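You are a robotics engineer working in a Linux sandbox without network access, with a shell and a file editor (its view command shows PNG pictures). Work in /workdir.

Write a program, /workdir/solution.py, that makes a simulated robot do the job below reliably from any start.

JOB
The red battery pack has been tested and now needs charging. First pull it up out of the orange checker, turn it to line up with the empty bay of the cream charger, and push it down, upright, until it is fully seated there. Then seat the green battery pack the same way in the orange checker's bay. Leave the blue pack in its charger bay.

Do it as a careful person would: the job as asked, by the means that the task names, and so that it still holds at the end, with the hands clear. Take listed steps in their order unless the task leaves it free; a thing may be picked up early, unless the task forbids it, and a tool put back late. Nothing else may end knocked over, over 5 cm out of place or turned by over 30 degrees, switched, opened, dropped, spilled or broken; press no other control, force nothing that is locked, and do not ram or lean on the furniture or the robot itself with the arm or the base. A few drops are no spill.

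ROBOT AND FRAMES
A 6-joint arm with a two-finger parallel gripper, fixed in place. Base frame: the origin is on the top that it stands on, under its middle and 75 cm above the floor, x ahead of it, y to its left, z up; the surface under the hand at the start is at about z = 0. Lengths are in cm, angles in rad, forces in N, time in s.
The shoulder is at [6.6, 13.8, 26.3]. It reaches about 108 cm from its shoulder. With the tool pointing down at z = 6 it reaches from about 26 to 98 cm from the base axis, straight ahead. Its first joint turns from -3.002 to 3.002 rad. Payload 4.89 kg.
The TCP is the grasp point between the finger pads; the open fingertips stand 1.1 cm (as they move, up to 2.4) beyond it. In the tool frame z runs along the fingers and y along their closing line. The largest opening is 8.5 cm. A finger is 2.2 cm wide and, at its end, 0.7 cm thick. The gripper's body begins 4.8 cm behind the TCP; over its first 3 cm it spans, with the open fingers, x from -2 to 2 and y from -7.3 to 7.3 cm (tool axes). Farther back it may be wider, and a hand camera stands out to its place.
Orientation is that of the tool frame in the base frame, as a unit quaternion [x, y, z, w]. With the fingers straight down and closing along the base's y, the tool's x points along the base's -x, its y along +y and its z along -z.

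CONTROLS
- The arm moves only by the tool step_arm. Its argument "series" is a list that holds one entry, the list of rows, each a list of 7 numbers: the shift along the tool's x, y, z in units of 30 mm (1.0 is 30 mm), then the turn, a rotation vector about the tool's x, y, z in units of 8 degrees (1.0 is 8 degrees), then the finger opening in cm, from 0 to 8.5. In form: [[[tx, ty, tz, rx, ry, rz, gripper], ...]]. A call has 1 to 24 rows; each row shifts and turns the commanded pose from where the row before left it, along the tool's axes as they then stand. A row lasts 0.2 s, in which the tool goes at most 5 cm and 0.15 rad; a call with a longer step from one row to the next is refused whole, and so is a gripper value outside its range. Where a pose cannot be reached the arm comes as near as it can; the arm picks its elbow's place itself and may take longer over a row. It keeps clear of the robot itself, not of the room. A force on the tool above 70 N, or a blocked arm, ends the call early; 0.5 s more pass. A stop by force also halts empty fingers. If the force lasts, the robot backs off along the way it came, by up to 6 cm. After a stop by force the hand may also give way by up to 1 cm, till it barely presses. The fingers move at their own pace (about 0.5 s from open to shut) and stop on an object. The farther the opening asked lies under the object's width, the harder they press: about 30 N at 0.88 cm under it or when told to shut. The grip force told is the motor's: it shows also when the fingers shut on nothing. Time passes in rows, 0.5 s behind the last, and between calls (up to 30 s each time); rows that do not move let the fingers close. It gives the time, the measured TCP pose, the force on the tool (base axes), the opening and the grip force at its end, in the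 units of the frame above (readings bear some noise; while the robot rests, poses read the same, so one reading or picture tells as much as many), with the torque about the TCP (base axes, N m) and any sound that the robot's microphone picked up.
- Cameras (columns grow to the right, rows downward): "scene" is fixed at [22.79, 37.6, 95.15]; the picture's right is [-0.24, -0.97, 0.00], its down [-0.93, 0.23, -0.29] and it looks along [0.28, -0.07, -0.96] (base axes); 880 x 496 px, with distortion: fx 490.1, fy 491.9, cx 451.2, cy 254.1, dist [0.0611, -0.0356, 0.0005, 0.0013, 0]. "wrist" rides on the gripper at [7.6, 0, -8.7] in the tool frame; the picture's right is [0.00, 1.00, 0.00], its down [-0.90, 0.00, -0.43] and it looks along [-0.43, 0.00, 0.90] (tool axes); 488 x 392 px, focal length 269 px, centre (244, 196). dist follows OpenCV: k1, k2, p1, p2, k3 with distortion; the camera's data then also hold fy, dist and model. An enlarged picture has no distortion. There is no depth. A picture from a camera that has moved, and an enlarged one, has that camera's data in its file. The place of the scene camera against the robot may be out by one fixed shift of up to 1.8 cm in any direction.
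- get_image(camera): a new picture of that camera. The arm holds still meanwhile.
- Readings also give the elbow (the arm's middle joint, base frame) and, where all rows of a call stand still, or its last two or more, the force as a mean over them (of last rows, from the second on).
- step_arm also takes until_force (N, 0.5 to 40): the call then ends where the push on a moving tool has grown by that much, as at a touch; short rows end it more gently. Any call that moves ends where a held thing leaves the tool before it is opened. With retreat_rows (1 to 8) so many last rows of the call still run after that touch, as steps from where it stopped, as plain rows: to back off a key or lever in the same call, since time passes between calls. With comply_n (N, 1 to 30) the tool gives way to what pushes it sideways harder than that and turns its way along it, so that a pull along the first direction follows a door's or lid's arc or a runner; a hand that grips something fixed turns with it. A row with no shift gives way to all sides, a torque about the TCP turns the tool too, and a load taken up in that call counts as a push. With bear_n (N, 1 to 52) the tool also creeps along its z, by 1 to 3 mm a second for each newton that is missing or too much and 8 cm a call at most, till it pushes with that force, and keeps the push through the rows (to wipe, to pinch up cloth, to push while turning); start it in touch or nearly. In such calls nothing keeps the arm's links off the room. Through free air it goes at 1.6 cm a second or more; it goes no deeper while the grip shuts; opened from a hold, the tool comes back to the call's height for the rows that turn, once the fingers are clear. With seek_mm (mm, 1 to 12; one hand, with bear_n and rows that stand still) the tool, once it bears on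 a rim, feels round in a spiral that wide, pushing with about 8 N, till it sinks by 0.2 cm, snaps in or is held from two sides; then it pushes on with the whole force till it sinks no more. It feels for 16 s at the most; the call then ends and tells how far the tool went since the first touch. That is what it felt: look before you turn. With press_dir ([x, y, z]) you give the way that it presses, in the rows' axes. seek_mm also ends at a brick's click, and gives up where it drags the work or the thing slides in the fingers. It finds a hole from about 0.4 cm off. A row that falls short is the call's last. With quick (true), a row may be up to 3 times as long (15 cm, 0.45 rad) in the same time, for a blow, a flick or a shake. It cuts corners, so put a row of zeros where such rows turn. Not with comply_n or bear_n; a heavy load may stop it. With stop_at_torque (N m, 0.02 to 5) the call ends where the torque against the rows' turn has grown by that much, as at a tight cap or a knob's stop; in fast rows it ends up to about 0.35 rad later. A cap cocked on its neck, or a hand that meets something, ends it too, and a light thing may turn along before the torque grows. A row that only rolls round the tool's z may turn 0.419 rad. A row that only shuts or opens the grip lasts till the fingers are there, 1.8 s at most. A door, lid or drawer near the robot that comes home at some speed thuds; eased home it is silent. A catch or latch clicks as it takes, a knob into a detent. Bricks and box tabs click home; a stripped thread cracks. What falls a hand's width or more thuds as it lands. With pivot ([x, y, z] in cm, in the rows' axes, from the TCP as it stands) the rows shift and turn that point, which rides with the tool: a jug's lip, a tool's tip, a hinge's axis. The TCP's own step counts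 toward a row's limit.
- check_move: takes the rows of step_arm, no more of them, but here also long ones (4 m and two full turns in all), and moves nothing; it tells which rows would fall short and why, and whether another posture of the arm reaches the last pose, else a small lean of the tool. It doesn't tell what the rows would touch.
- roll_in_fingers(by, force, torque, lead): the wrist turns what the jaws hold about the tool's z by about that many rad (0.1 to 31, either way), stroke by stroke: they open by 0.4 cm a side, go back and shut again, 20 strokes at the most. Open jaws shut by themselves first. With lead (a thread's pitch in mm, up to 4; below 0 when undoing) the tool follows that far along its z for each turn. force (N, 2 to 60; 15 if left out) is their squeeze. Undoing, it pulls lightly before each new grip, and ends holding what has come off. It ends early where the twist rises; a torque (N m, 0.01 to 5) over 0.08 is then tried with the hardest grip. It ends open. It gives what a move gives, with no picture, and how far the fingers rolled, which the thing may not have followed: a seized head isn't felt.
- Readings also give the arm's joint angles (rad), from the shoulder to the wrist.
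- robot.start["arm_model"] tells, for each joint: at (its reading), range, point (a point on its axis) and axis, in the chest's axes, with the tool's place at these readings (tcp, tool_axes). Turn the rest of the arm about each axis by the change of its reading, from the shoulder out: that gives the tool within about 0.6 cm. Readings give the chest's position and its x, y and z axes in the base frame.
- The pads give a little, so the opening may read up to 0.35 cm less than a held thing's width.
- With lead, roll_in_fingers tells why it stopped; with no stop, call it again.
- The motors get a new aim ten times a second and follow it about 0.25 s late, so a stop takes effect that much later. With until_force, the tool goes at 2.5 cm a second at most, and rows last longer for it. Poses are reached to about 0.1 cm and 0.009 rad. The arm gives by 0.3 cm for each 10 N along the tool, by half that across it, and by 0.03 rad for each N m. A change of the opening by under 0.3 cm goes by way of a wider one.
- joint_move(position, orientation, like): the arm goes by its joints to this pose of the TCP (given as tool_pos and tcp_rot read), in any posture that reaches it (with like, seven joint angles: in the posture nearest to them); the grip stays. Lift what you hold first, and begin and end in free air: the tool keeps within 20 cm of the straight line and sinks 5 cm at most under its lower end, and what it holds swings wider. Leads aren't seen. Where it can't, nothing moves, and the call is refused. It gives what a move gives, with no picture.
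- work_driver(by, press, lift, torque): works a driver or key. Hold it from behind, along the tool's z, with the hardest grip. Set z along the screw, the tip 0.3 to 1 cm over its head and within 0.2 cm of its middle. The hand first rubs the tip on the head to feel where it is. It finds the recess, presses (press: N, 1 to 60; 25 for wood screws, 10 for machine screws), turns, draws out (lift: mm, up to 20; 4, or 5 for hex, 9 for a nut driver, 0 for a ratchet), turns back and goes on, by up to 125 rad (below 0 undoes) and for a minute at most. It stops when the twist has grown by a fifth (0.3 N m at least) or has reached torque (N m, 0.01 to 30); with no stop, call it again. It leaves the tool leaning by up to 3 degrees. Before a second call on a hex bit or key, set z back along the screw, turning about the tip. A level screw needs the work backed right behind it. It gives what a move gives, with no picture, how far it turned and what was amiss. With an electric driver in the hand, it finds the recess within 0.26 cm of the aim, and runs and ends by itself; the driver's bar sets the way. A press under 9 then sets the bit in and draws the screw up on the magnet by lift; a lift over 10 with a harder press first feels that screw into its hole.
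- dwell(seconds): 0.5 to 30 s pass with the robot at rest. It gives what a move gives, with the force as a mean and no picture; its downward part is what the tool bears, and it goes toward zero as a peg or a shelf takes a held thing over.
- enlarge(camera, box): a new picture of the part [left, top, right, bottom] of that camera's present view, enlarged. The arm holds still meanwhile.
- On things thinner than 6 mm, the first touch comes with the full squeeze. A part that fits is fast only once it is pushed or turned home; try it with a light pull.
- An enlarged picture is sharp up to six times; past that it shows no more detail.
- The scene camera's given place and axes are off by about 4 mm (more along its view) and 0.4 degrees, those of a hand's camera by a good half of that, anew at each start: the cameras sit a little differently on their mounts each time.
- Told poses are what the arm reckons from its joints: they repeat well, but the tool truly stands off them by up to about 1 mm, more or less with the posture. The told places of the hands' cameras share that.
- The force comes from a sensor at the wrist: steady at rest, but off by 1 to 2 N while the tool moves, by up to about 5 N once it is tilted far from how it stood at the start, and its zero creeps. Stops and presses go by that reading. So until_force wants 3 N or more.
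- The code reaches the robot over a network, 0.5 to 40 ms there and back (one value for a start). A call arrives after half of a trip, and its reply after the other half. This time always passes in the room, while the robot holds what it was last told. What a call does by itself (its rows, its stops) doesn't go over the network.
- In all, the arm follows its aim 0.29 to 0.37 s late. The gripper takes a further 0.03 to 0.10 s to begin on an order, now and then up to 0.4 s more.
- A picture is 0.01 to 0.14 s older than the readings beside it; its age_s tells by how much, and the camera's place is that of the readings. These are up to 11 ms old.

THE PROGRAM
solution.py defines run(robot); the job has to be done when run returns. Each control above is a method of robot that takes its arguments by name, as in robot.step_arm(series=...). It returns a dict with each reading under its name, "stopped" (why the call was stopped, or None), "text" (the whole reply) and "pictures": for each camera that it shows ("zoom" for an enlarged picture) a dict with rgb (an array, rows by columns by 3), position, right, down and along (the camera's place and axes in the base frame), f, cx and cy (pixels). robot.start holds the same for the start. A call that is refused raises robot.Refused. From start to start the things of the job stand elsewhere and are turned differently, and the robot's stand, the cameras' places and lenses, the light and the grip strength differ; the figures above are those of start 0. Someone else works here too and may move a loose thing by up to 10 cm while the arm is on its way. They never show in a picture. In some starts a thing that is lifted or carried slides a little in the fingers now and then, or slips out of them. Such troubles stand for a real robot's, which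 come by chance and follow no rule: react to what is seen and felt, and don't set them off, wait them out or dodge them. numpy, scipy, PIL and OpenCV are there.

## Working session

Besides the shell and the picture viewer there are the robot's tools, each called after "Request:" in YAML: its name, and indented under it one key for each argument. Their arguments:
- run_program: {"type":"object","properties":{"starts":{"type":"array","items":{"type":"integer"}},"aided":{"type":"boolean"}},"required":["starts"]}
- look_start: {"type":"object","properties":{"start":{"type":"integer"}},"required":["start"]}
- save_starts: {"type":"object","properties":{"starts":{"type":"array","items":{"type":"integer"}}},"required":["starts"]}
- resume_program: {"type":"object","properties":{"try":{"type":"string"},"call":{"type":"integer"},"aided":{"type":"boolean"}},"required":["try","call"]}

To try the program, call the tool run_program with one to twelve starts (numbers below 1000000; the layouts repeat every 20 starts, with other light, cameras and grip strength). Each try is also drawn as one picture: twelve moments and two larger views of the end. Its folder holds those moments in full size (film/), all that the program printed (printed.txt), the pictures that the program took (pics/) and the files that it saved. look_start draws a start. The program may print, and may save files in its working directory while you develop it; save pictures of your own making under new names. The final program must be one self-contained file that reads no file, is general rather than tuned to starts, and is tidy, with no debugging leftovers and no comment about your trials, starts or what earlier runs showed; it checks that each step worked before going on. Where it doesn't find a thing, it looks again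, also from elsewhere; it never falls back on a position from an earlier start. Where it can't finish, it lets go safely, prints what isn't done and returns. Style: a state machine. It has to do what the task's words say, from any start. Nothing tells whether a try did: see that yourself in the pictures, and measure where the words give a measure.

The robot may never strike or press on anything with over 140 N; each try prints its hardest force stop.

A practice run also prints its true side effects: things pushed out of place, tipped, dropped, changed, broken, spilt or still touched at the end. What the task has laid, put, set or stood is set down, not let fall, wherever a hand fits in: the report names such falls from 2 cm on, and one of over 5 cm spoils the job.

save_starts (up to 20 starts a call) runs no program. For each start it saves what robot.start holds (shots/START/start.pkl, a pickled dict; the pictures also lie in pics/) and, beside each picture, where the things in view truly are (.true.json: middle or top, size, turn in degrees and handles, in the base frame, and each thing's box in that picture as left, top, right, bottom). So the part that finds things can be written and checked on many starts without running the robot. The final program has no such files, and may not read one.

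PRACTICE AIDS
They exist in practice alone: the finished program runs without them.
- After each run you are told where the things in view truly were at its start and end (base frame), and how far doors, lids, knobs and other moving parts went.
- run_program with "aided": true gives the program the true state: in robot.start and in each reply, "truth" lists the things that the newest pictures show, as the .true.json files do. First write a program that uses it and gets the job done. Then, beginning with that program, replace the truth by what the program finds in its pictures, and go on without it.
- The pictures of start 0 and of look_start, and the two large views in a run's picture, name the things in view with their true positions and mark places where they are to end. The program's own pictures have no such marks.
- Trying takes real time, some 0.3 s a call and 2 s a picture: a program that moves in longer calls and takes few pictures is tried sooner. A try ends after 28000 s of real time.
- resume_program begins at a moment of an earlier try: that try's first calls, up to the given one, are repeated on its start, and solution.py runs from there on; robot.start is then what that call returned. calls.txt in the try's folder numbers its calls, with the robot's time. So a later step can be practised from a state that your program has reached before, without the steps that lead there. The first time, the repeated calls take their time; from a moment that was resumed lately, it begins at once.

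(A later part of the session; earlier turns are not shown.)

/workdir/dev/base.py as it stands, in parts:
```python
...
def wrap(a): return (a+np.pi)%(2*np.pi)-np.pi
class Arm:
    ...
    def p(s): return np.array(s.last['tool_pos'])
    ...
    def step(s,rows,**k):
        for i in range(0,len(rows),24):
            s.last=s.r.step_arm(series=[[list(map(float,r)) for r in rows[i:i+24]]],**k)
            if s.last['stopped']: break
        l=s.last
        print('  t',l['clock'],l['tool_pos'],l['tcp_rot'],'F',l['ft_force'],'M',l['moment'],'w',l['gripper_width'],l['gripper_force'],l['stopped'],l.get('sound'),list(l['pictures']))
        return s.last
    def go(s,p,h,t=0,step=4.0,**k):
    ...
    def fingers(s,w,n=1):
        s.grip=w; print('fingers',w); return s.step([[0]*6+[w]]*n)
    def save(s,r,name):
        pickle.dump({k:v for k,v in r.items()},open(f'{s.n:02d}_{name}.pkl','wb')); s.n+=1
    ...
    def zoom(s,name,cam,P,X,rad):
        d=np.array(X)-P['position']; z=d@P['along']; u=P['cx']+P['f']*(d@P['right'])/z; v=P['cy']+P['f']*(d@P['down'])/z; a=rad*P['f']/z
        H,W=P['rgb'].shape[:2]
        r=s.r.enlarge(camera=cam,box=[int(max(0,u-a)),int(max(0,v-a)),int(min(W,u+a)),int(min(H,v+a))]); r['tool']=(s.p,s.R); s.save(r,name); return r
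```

View /workdir/runs/002_start0/film.png

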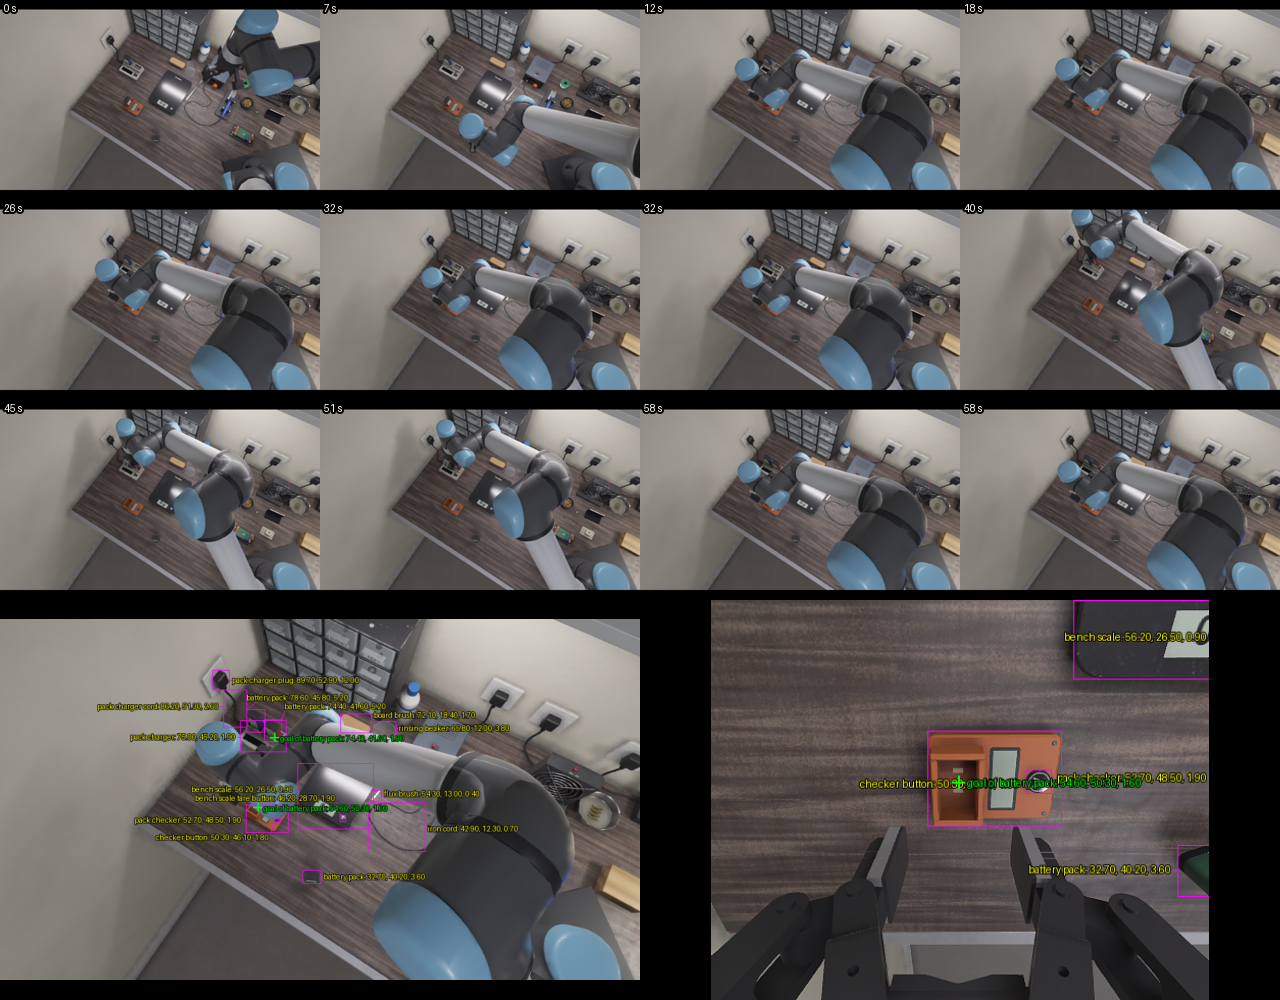

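```bash
cd /workdir; cat > dev/mont.py <<'E'
import sys,cv2,numpy as np,pickle
def load(f):
    if f.endswith('.pkl'):
        d=pickle.load(open(f,'rb')); return np.ascontiguousarray(list(d['pictures'].values())[0]['rgb'][:,:,::-1])
    return cv2.imread(f)
def mont(ims,cols,names=None):
    h=max(i.shape[0] for i in ims); w=max(i.shape[1] for i in ims)
    rows=-(-len(ims)//cols); M=np.zeros((h*rows,w*cols,3),np.uint8)
    for k,i in enumerate(ims):
        y,x=k//cols*h,k%cols*w; M[y:y+i.shape[0],x:x+i.shape[1]]=i
        if names: cv2.putText(M,str(names[k]),(x+3,y+13),0,0.45,(0,255,255),1)
    return M
if __name__=='__main__':
    fs=sys.argv[3:]
    cv2.imwrite(sys.argv[1],mont([load(f) for f in fs],int(sys.argv[2]),[f.split('/')[-1] for f in fs]))
E
R=runs/002_start0; python3 dev/mont.py dev/a.png 4 $R/*_z.pkl $R/23_over.pkl; python3 dev/mont.py dev/b.png 2 $R/*_s_*.pkl;  python3 -c "
import pickle
for f in ['17_bay','29_empty','21_lifted']:
  d=pickle.load(open('$R/'+f+'.pkl','rb'))
  print(d.keys())
  for t in d['truth']:
    if any(k in t['name'] for k in ('pack','charger','checker','scale')): print(t)
"
```

```text
dict_keys(['stopped', 'text', 'taken', 'truth', 'pictures', 'tool'])
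{'name': 'battery pack', 'centre': [54.6, 50.3, 5.2], 'size': [4.0, 2.2, 7.2], 'yaw': -45.0, 'tilt': 0, 'foot_top_z': [1.6, 8.8]}
{'name': 'second charger bay', 'top': [74.4, 41.6, 1.6], 'size': [4.5, 2.7], 'yaw': -135.0}
{'name': 'battery pack', 'centre': [32.7, 40.2, 3.6], 'size': [4.0, 2.2, 7.2], 'yaw': -109.0, 'tilt': 0, 'foot_top_z': [0.0, 7.2]}
{'name': 'checker bay', 'top': [54.6, 50.3, 1.6], 'size': [4.5, 2.7], 'yaw': -45.0}
{'name': 'battery pack', 'centre': [78.6, 45.8, 5.2], 'size': [4.0, 2.2, 7.2], 'yaw': -135.0, 'tilt': 0, 'foot_top_z': [1.6, 8.8]}
{'name': 'charger switch', 'centre': [71.1, 43.9, 2.2], 'handles': [[71.1, 43.9, 2.3]], 'moves': 'slides', 'axis': [-0.71, -0.71, 0.0], 'now': 0.0, 'shut_open': [0.0, 1.0]}
{'name': 'pack charger', 'centre': [75.0, 45.2, 1.9], 'size': [12.4, 8.6, 3.8], 'yaw': -135.0, 'tilt': 0, 'foot_top_z': [0.0, 3.8]}
{'name': 'pack charger plug', 'centre': [89.7, 52.9, 12.0], 'size': [3.6, 4.0, 4.3], 'yaw': -45.0, 'tilt': 90, 'foot_top_z': [10.0, 14.0]}
{'name': 'pack charger cord', 'centre': [86.2, 51.3, 2.6], 'corners': [[89.1, 51.3, 2.7], [88.8, 52.3, 8.4], [80.1, 49.0, 0.8], [80.1, 49.0, 0.8]], 'top_z': 9.0}
{'name': 'pack checker', 'centre': [52.8, 48.5, 1.9], 'size': [6.8, 9.6, 3.8], 'yaw': -45.0, 'tilt': 0, 'foot_top_z': [0.0, 3.8]}
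{'name': 'bench scale', 'centre': [56.2, 26.5, 0.9], 'size': [17.0, 22.0, 1.8], 'yaw': -135.0, 'tilt': 0, 'foot_top_z': [0.0, 1.8]}
dict_keys(['stopped', 'text', 'taken', 'truth', 'pictures', 'tool'])
{'name': 'battery pack', 'centre': [74.4, 41.6, 5.2], 'size': [4.0, 2.2, 7.2], 'yaw': -135.0, 'tilt': 0, 'foot_top_z': [1.6, 8.8]}
{'name': 'second charger bay', 'top': [74.4, 41.6, 1.6], 'size': [4.5, 2.7], 'yaw': -135.0}
{'name': 'battery pack', 'centre': [32.7, 40.2, 3.6], 'size': [4.0, 2.2, 7.2], 'yaw': -109.0, 'tilt': 0, 'foot_top_z': [0.0, 7.2]}
{'name': 'checker bay', 'top': [54.6, 50.3, 1.6], 'size': [4.5, 2.7], 'yaw': -45.0}
{'name': 'pack checker', 'centre': [52.7, 48.5, 1.9], 'size': [6.8, 9.6, 3.8], 'yaw': -45.0, 'tilt': 0, 'foot_top_z': [0.0, 3.8]}
{'name': 'checker button', 'centre': [50.3, 46.1, 1.8], 'handles': [[50.3, 46.1, 1.9]], 'moves': 'slides', 'axis': [0.0, 0.0, -1.0], 'now': -0.0, 'shut_open': [0.0, 0.2]}
{'name': 'charger switch', 'centre': [71.1, 43.9, 2.2], 'handles': [[71.1, 43.9, 2.3]], 'moves': 'slides', 'axis': [-0.71, -0.71, 0.0], 'now': 0.0, 'shut_open': [0.0, 1.0]}
{'name': 'pack charger', 'centre': [75.0, 45.2, 1.9], 'size': [12.4, 8.6, 3.8], 'yaw': -135.0, 'tilt': 0, 'foot_top_z': [0.0, 3.8]}
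{'name': 'bench scale tare button', 'centre': [46.2, 28.7, 1.9], 'handles': [[46.2, 28.7, 2.1]], 'moves': 'slides', 'axis': [0.0, 0.0, -1.0], 'now': -0.0, 'shut_open': [0.0, 0.2]}
{'name': 'battery pack', 'centre': [78.6, 45.8, 5.2], 'size': [4.0, 2.2, 7.2], 'yaw': -135.0, 'tilt': 0, 'foot_top_z': [1.6, 8.8]}
{'name': 'bench scale', 'centre': [56.2, 26.5, 0.9], 'size': [17.0, 22.0, 1.8], 'yaw': -135.0, 'tilt': 0, 'foot_top_z': [0.0, 1.8]}
{'name': 'pack charger cord', 'centre': [86.2, 51.3, 2.6], 'corners': [[89.1, 51.3, 2.7], [88.8, 52.3, 8.4], [80.1, 49.0, 0.8], [80.1, 49.0, 0.8]], 'top_z': 9.0}
{'name': 'pack charger plug', 'centre': [89.7, 52.9, 12.0], 'size': [3.6, 4.0, 4.3], 'yaw': -45.0, 'tilt': 90, 'foot_top_z': [10.0, 14.0]}
dict_keys(['stopped', 'text', 'taken', 'truth', 'pictures', 'tool'])
{'name': 'battery pack', 'centre': [54.6, 50.3, 11.9], 'size': [4.0, 2.2, 7.2], 'yaw': -45.0, 'tilt': 0, 'foot_top_z': [8.3, 15.5]}
{'name': 'second charger bay', 'top': [74.4, 41.6, 1.6], 'size': [4.5, 2.7], 'yaw': -135.0}
{'name': 'battery pack', 'centre': [32.7, 40.2, 3.6], 'size': [4.0, 2.2, 7.2], 'yaw': -109.0, 'tilt': 0, 'foot_top_z': [0.0, 7.2]}
{'name': 'checker bay', 'top': [54.6, 50.3, 1.6], 'size': [4.5, 2.7], 'yaw': -45.0}
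{'name': 'pack checker', 'centre': [52.7, 48.5, 1.9], 'size': [6.8, 9.6, 3.8], 'yaw': -45.0, 'tilt': 0, 'foot_top_z': [0.0, 3.8]}
{'name': 'checker button', 'centre': [50.3, 46.1, 1.8], 'handles': [[50.3, 46.1, 1.9]], 'moves': 'slides', 'axis': [0.0, 0.0, -1.0], 'now': -0.0, 'shut_open': [0.0, 0.2]}
{'name': 'charger switch', 'centre': [71.1, 43.9, 2.2], 'handles': [[71.1, 43.9, 2.3]], 'moves': 'slides', 'axis': [-0.71, -0.71, 0.0], 'now': 0.0, 'shut_open': [0.0, 1.0]}
{'name': 'pack charger', 'centre': [75.0, 45.2, 1.9], 'size': [12.4, 8.6, 3.8], 'yaw': -135.0, 'tilt': 0, 'foot_top_z': [0.0, 3.8]}
{'name': 'battery pack', 'centre': [78.6, 45.8, 5.2], 'size': [4.0, 2.2, 7.2], 'yaw': -135.0, 'tilt': 0, 'foot_top_z': [1.6, 8.8]}
{'name': 'bench scale tare button', 'centre': [46.2, 28.7, 1.9], 'handles': [[46.2, 28.7, 2.1]], 'moves': 'slides', 'axis': [0.0, 0.0, -1.0], 'now': -0.0, 'shut_open': [0.0, 0.2]}
{'name': 'bench scale', 'centre': [56.2, 26.5, 0.9], 'size': [17.0, 22.0, 1.8], 'yaw': -135.0, 'tilt': 0, 'foot_top_z': [0.0, 1.8]}
{'name': 'pack charger cord', 'centre': [86.2, 51.3, 2.6], 'corners': [[89.1, 51.3, 2.7], [88.8, 52.3, 8.4], [80.1, 49.0, 0.8], [80.1, 49.0, 0.8]], 'top_z': 9.0}
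{'name': 'pack charger plug', 'centre': [89.7, 52.9, 12.0], 'size': [3.6, 4.0, 4.3], 'yaw': -45.0, 'tilt': 90, 'foot_top_z': [10.0, 14.0]}
```

View /workdir/dev/a.png

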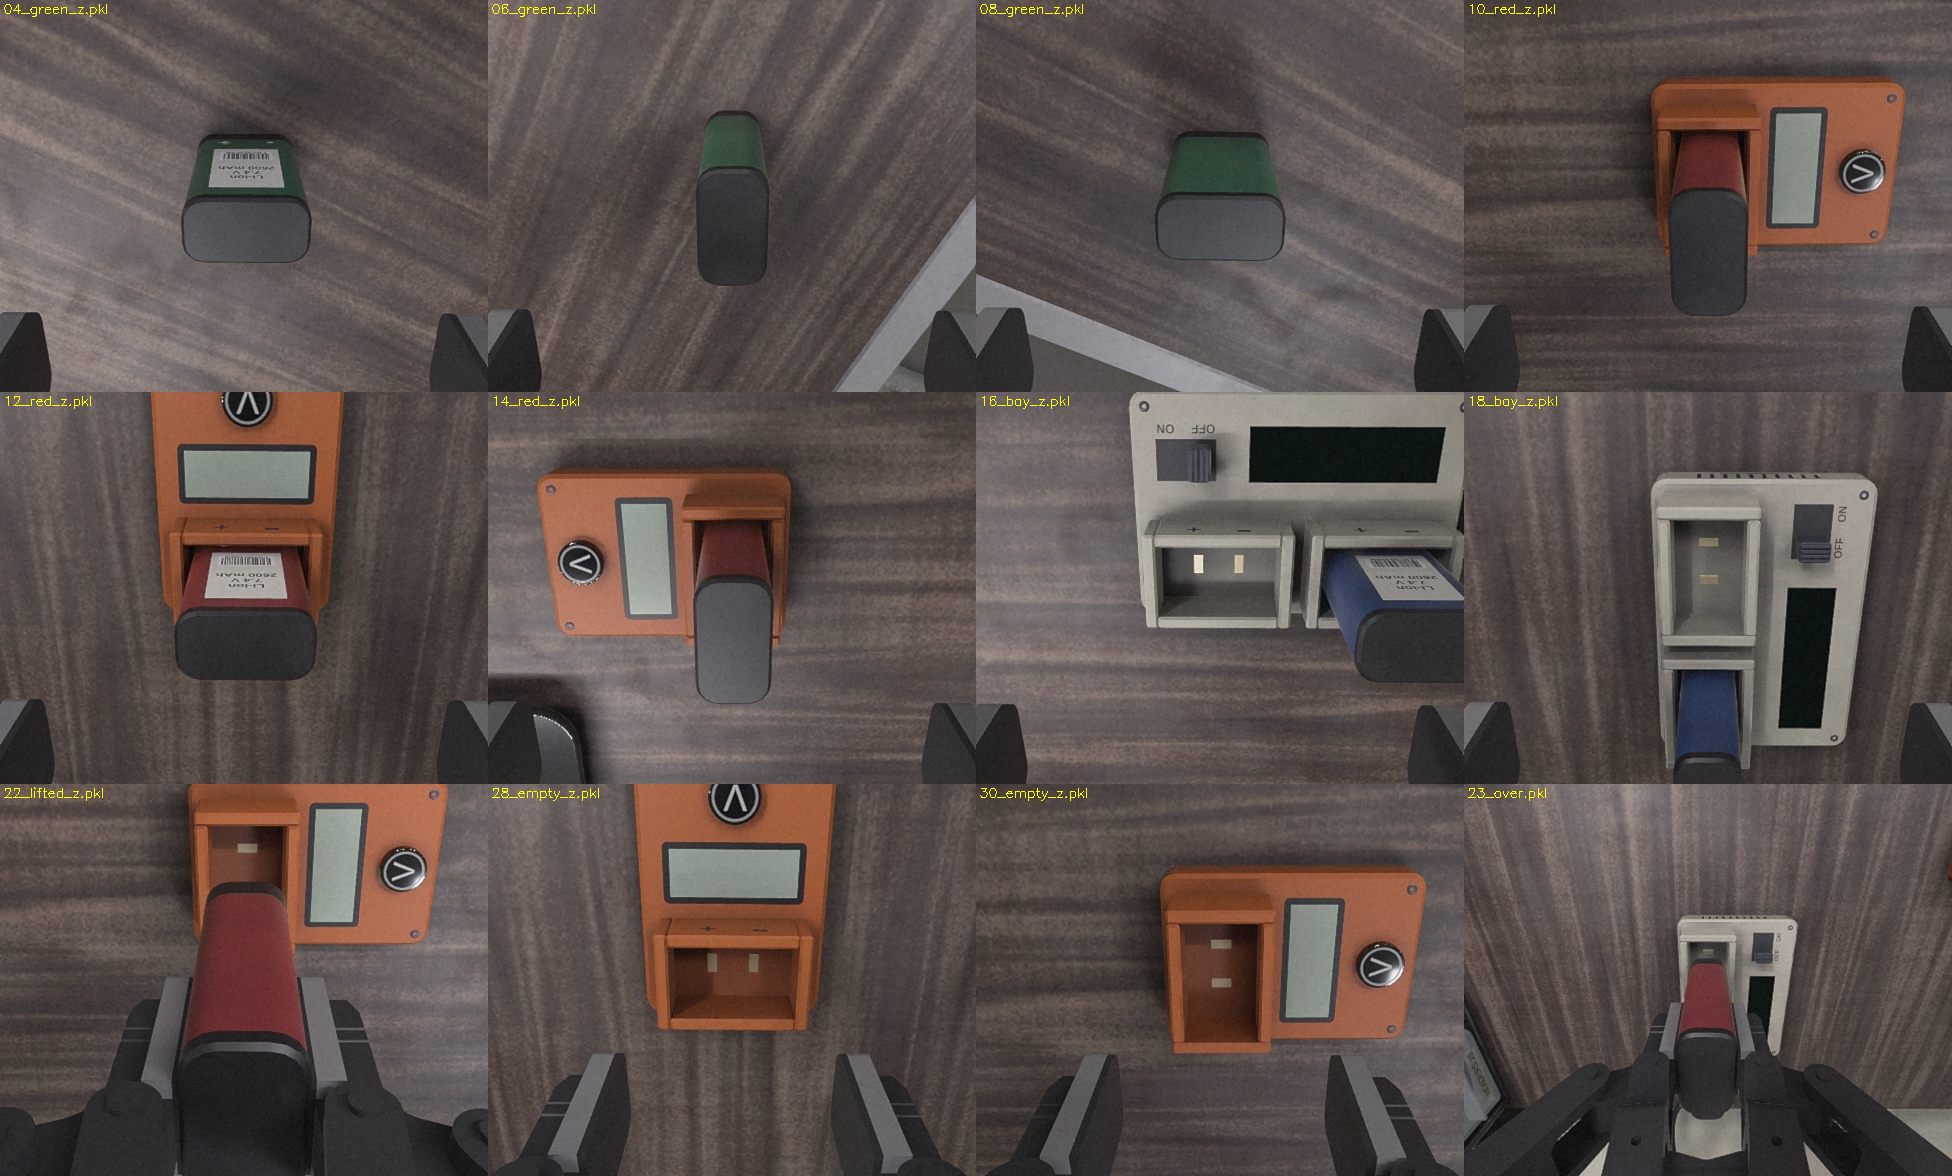

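View /workdir/dev/b.png

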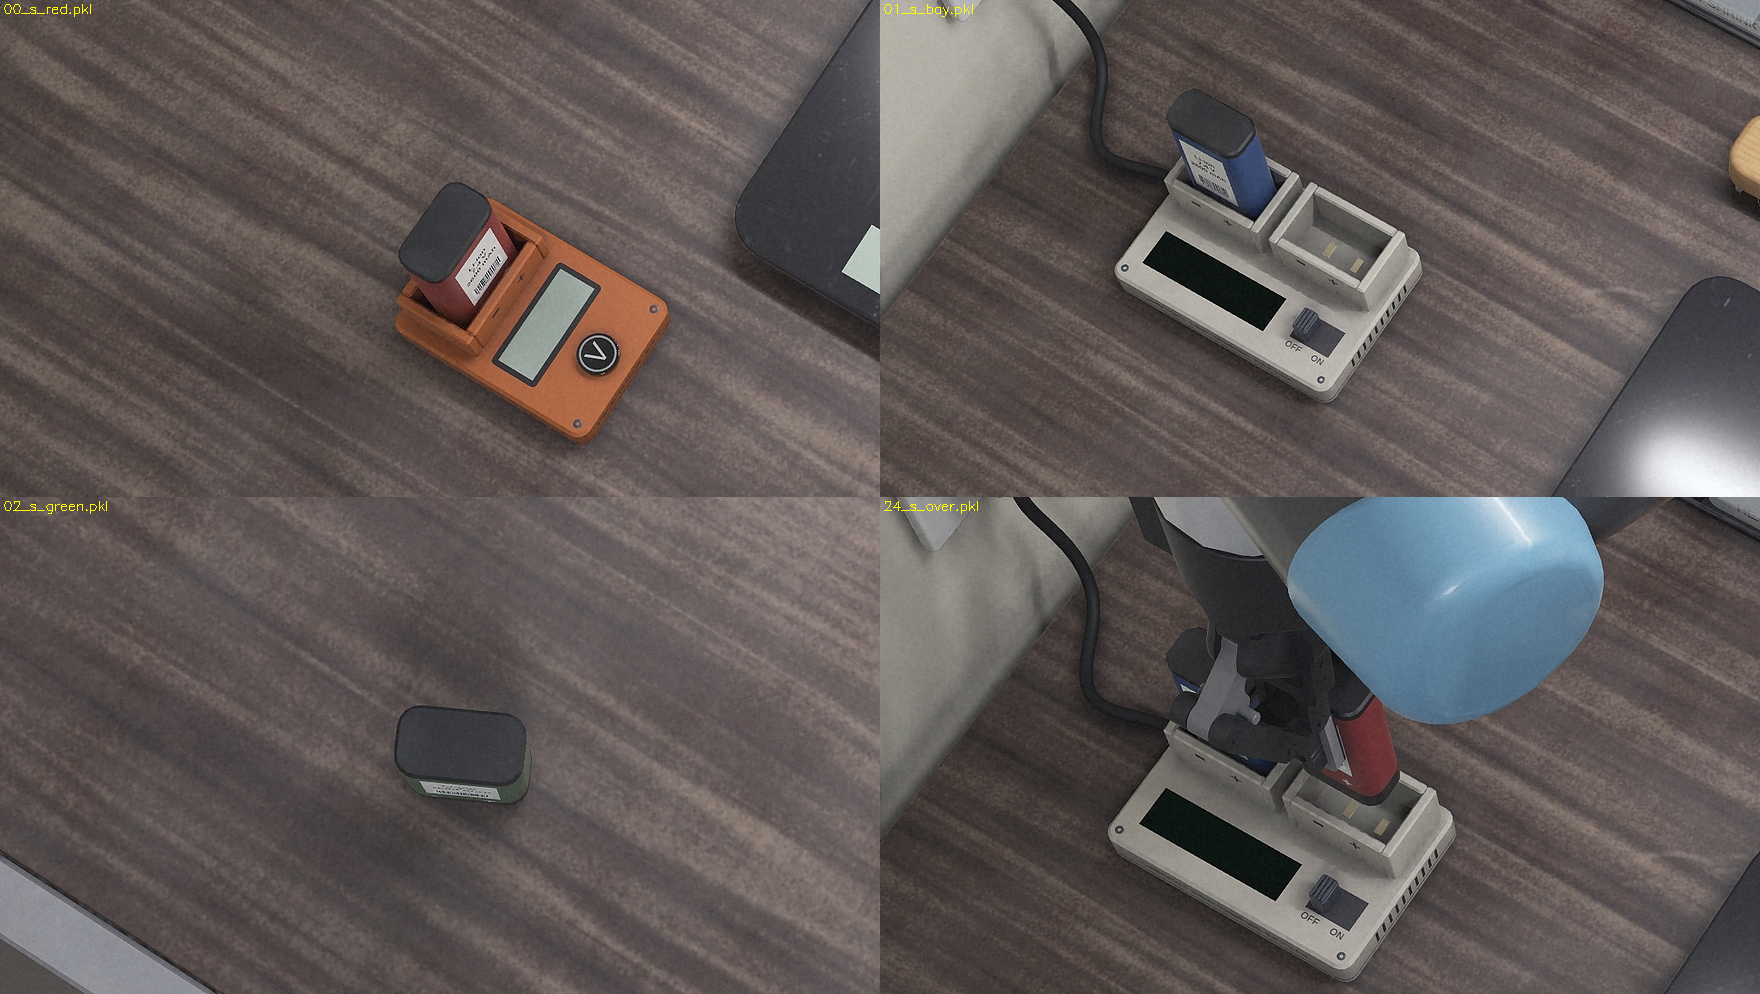

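```bash
cd /workdir; cat dev/base.py > solution.py; cat >> solution.py <<'E'
import builtins
LOG=open('log.txt','w')
def print(*a): builtins.print(*a,file=LOG,flush=True)
def run(robot):
    a=Arm(robot)
    def tr(r):
        T=r['truth']; return T[0],T[1],T[2],[t for t in T if t['name']=='checker bay']
    def pic(nm):
        r=robot.get_image(camera='wrist'); r['tool']=(a.p,a.R); r['width']=a.last['gripper_width']; a.save(r,nm)
        red,bay,green,cb=tr(r); print('   TRUE',nm,[(t.get('centre',t.get('top')),t['yaw'],t.get('tilt')) for t in (red,bay,green,*cb)])
        return r
    red,bay,green,cb=tr(robot.start)
    X=red['centre']; y=np.radians(red['yaw']); cb=dict(top=X,yaw=red['yaw'])
    a.go([X[0],X[1],28],y); pic('survey')
    a.go([X[0],X[1],22],y+np.pi/2); pic('survey')
    B=bay['top']; a.go([B[0],B[1],14],np.radians(bay['yaw']+180)); r=pic('charger'); a.zoom('charger_z','wrist',r['pictures']['wrist'],B,8)
    for k,dest in ((0,bay),(2,cb)):
        t=tr(r)[k]
        X=t['centre']; q1=np.arctan2(X[1],X[0])-0.2
        flip=180 if k==0 or abs(wrap(np.radians(t['yaw']+180)-q1))<np.pi/2 else 0
        for i in range(4):
            X=t['centre']; h=np.radians(t['yaw']+flip); a.grip=5.5
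            a.go([X[0],X[1],14],h); r=pic('hover'); a.zoom('hover_z','wrist',r['pictures']['wrist'],X,7)
            t=tr(r)[k]
            if np.linalg.norm(np.array(t['centre'])-X)<0.2: break
            builtins.print('moved',k,X,t['centre'])
        a.go([X[0],X[1],X[2]+1.5],h,step=2,until_force=10); r=pic('pre'); a.fingers(0); pic('held')
        a.go([X[0],X[1],10.5],h,step=1); r=pic('lifted'); t=tr(r)[k]
        builtins.print('lifted',k,np.round(t['centre']-a.p,1),t['tilt'],a.last['gripper_width'],a.last['stopped'])
        z=10.5
        if k==0: z=13.5; a.go([X[0],X[1],z],h,step=1)
        if k==2 and tr(r)[3]: dest=tr(r)[3][0]
        B=dest['top']; h=np.radians(dest['yaw']+flip)
        a.go([B[0],B[1],z],h,step=2.5); st=a.last['stopped']
        if not st: a.go([B[0],B[1],10.5],h,step=2.5)
        r=pic('over'); t=tr(r)[k]; a.zoom('over_z','wrist',r['pictures']['wrist'],a.p-[0,0,2],4)
        builtins.print('over',k,np.round(t['centre']-a.p,1),t['tilt'],a.last['gripper_width'],st,a.last['stopped'])
        if a.last['gripper_width']<1.5 or np.linalg.norm(t['centre']-a.p)>5:
            builtins.print('LOST',t); print(a.last['text']); a.grip=8.5; a.go([*a.p[:2],16],h); r=pic('lost'); X=tr(r)[k]['centre']
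            for d in (0,1.5,-1.5):
                a.go([X[0],X[1],15],q1+d); pic('fallen')
            return
        a.go([B[0],B[1],6.2],h,step=1,until_force=12); r=pic('seated'); builtins.print('seated',a.p,a.last['ft_force'],a.last['stopped'])
        a.fingers(5.5); a.go([B[0],B[1],14],h); r=pic('after')
E
```

```text
(no output)
```

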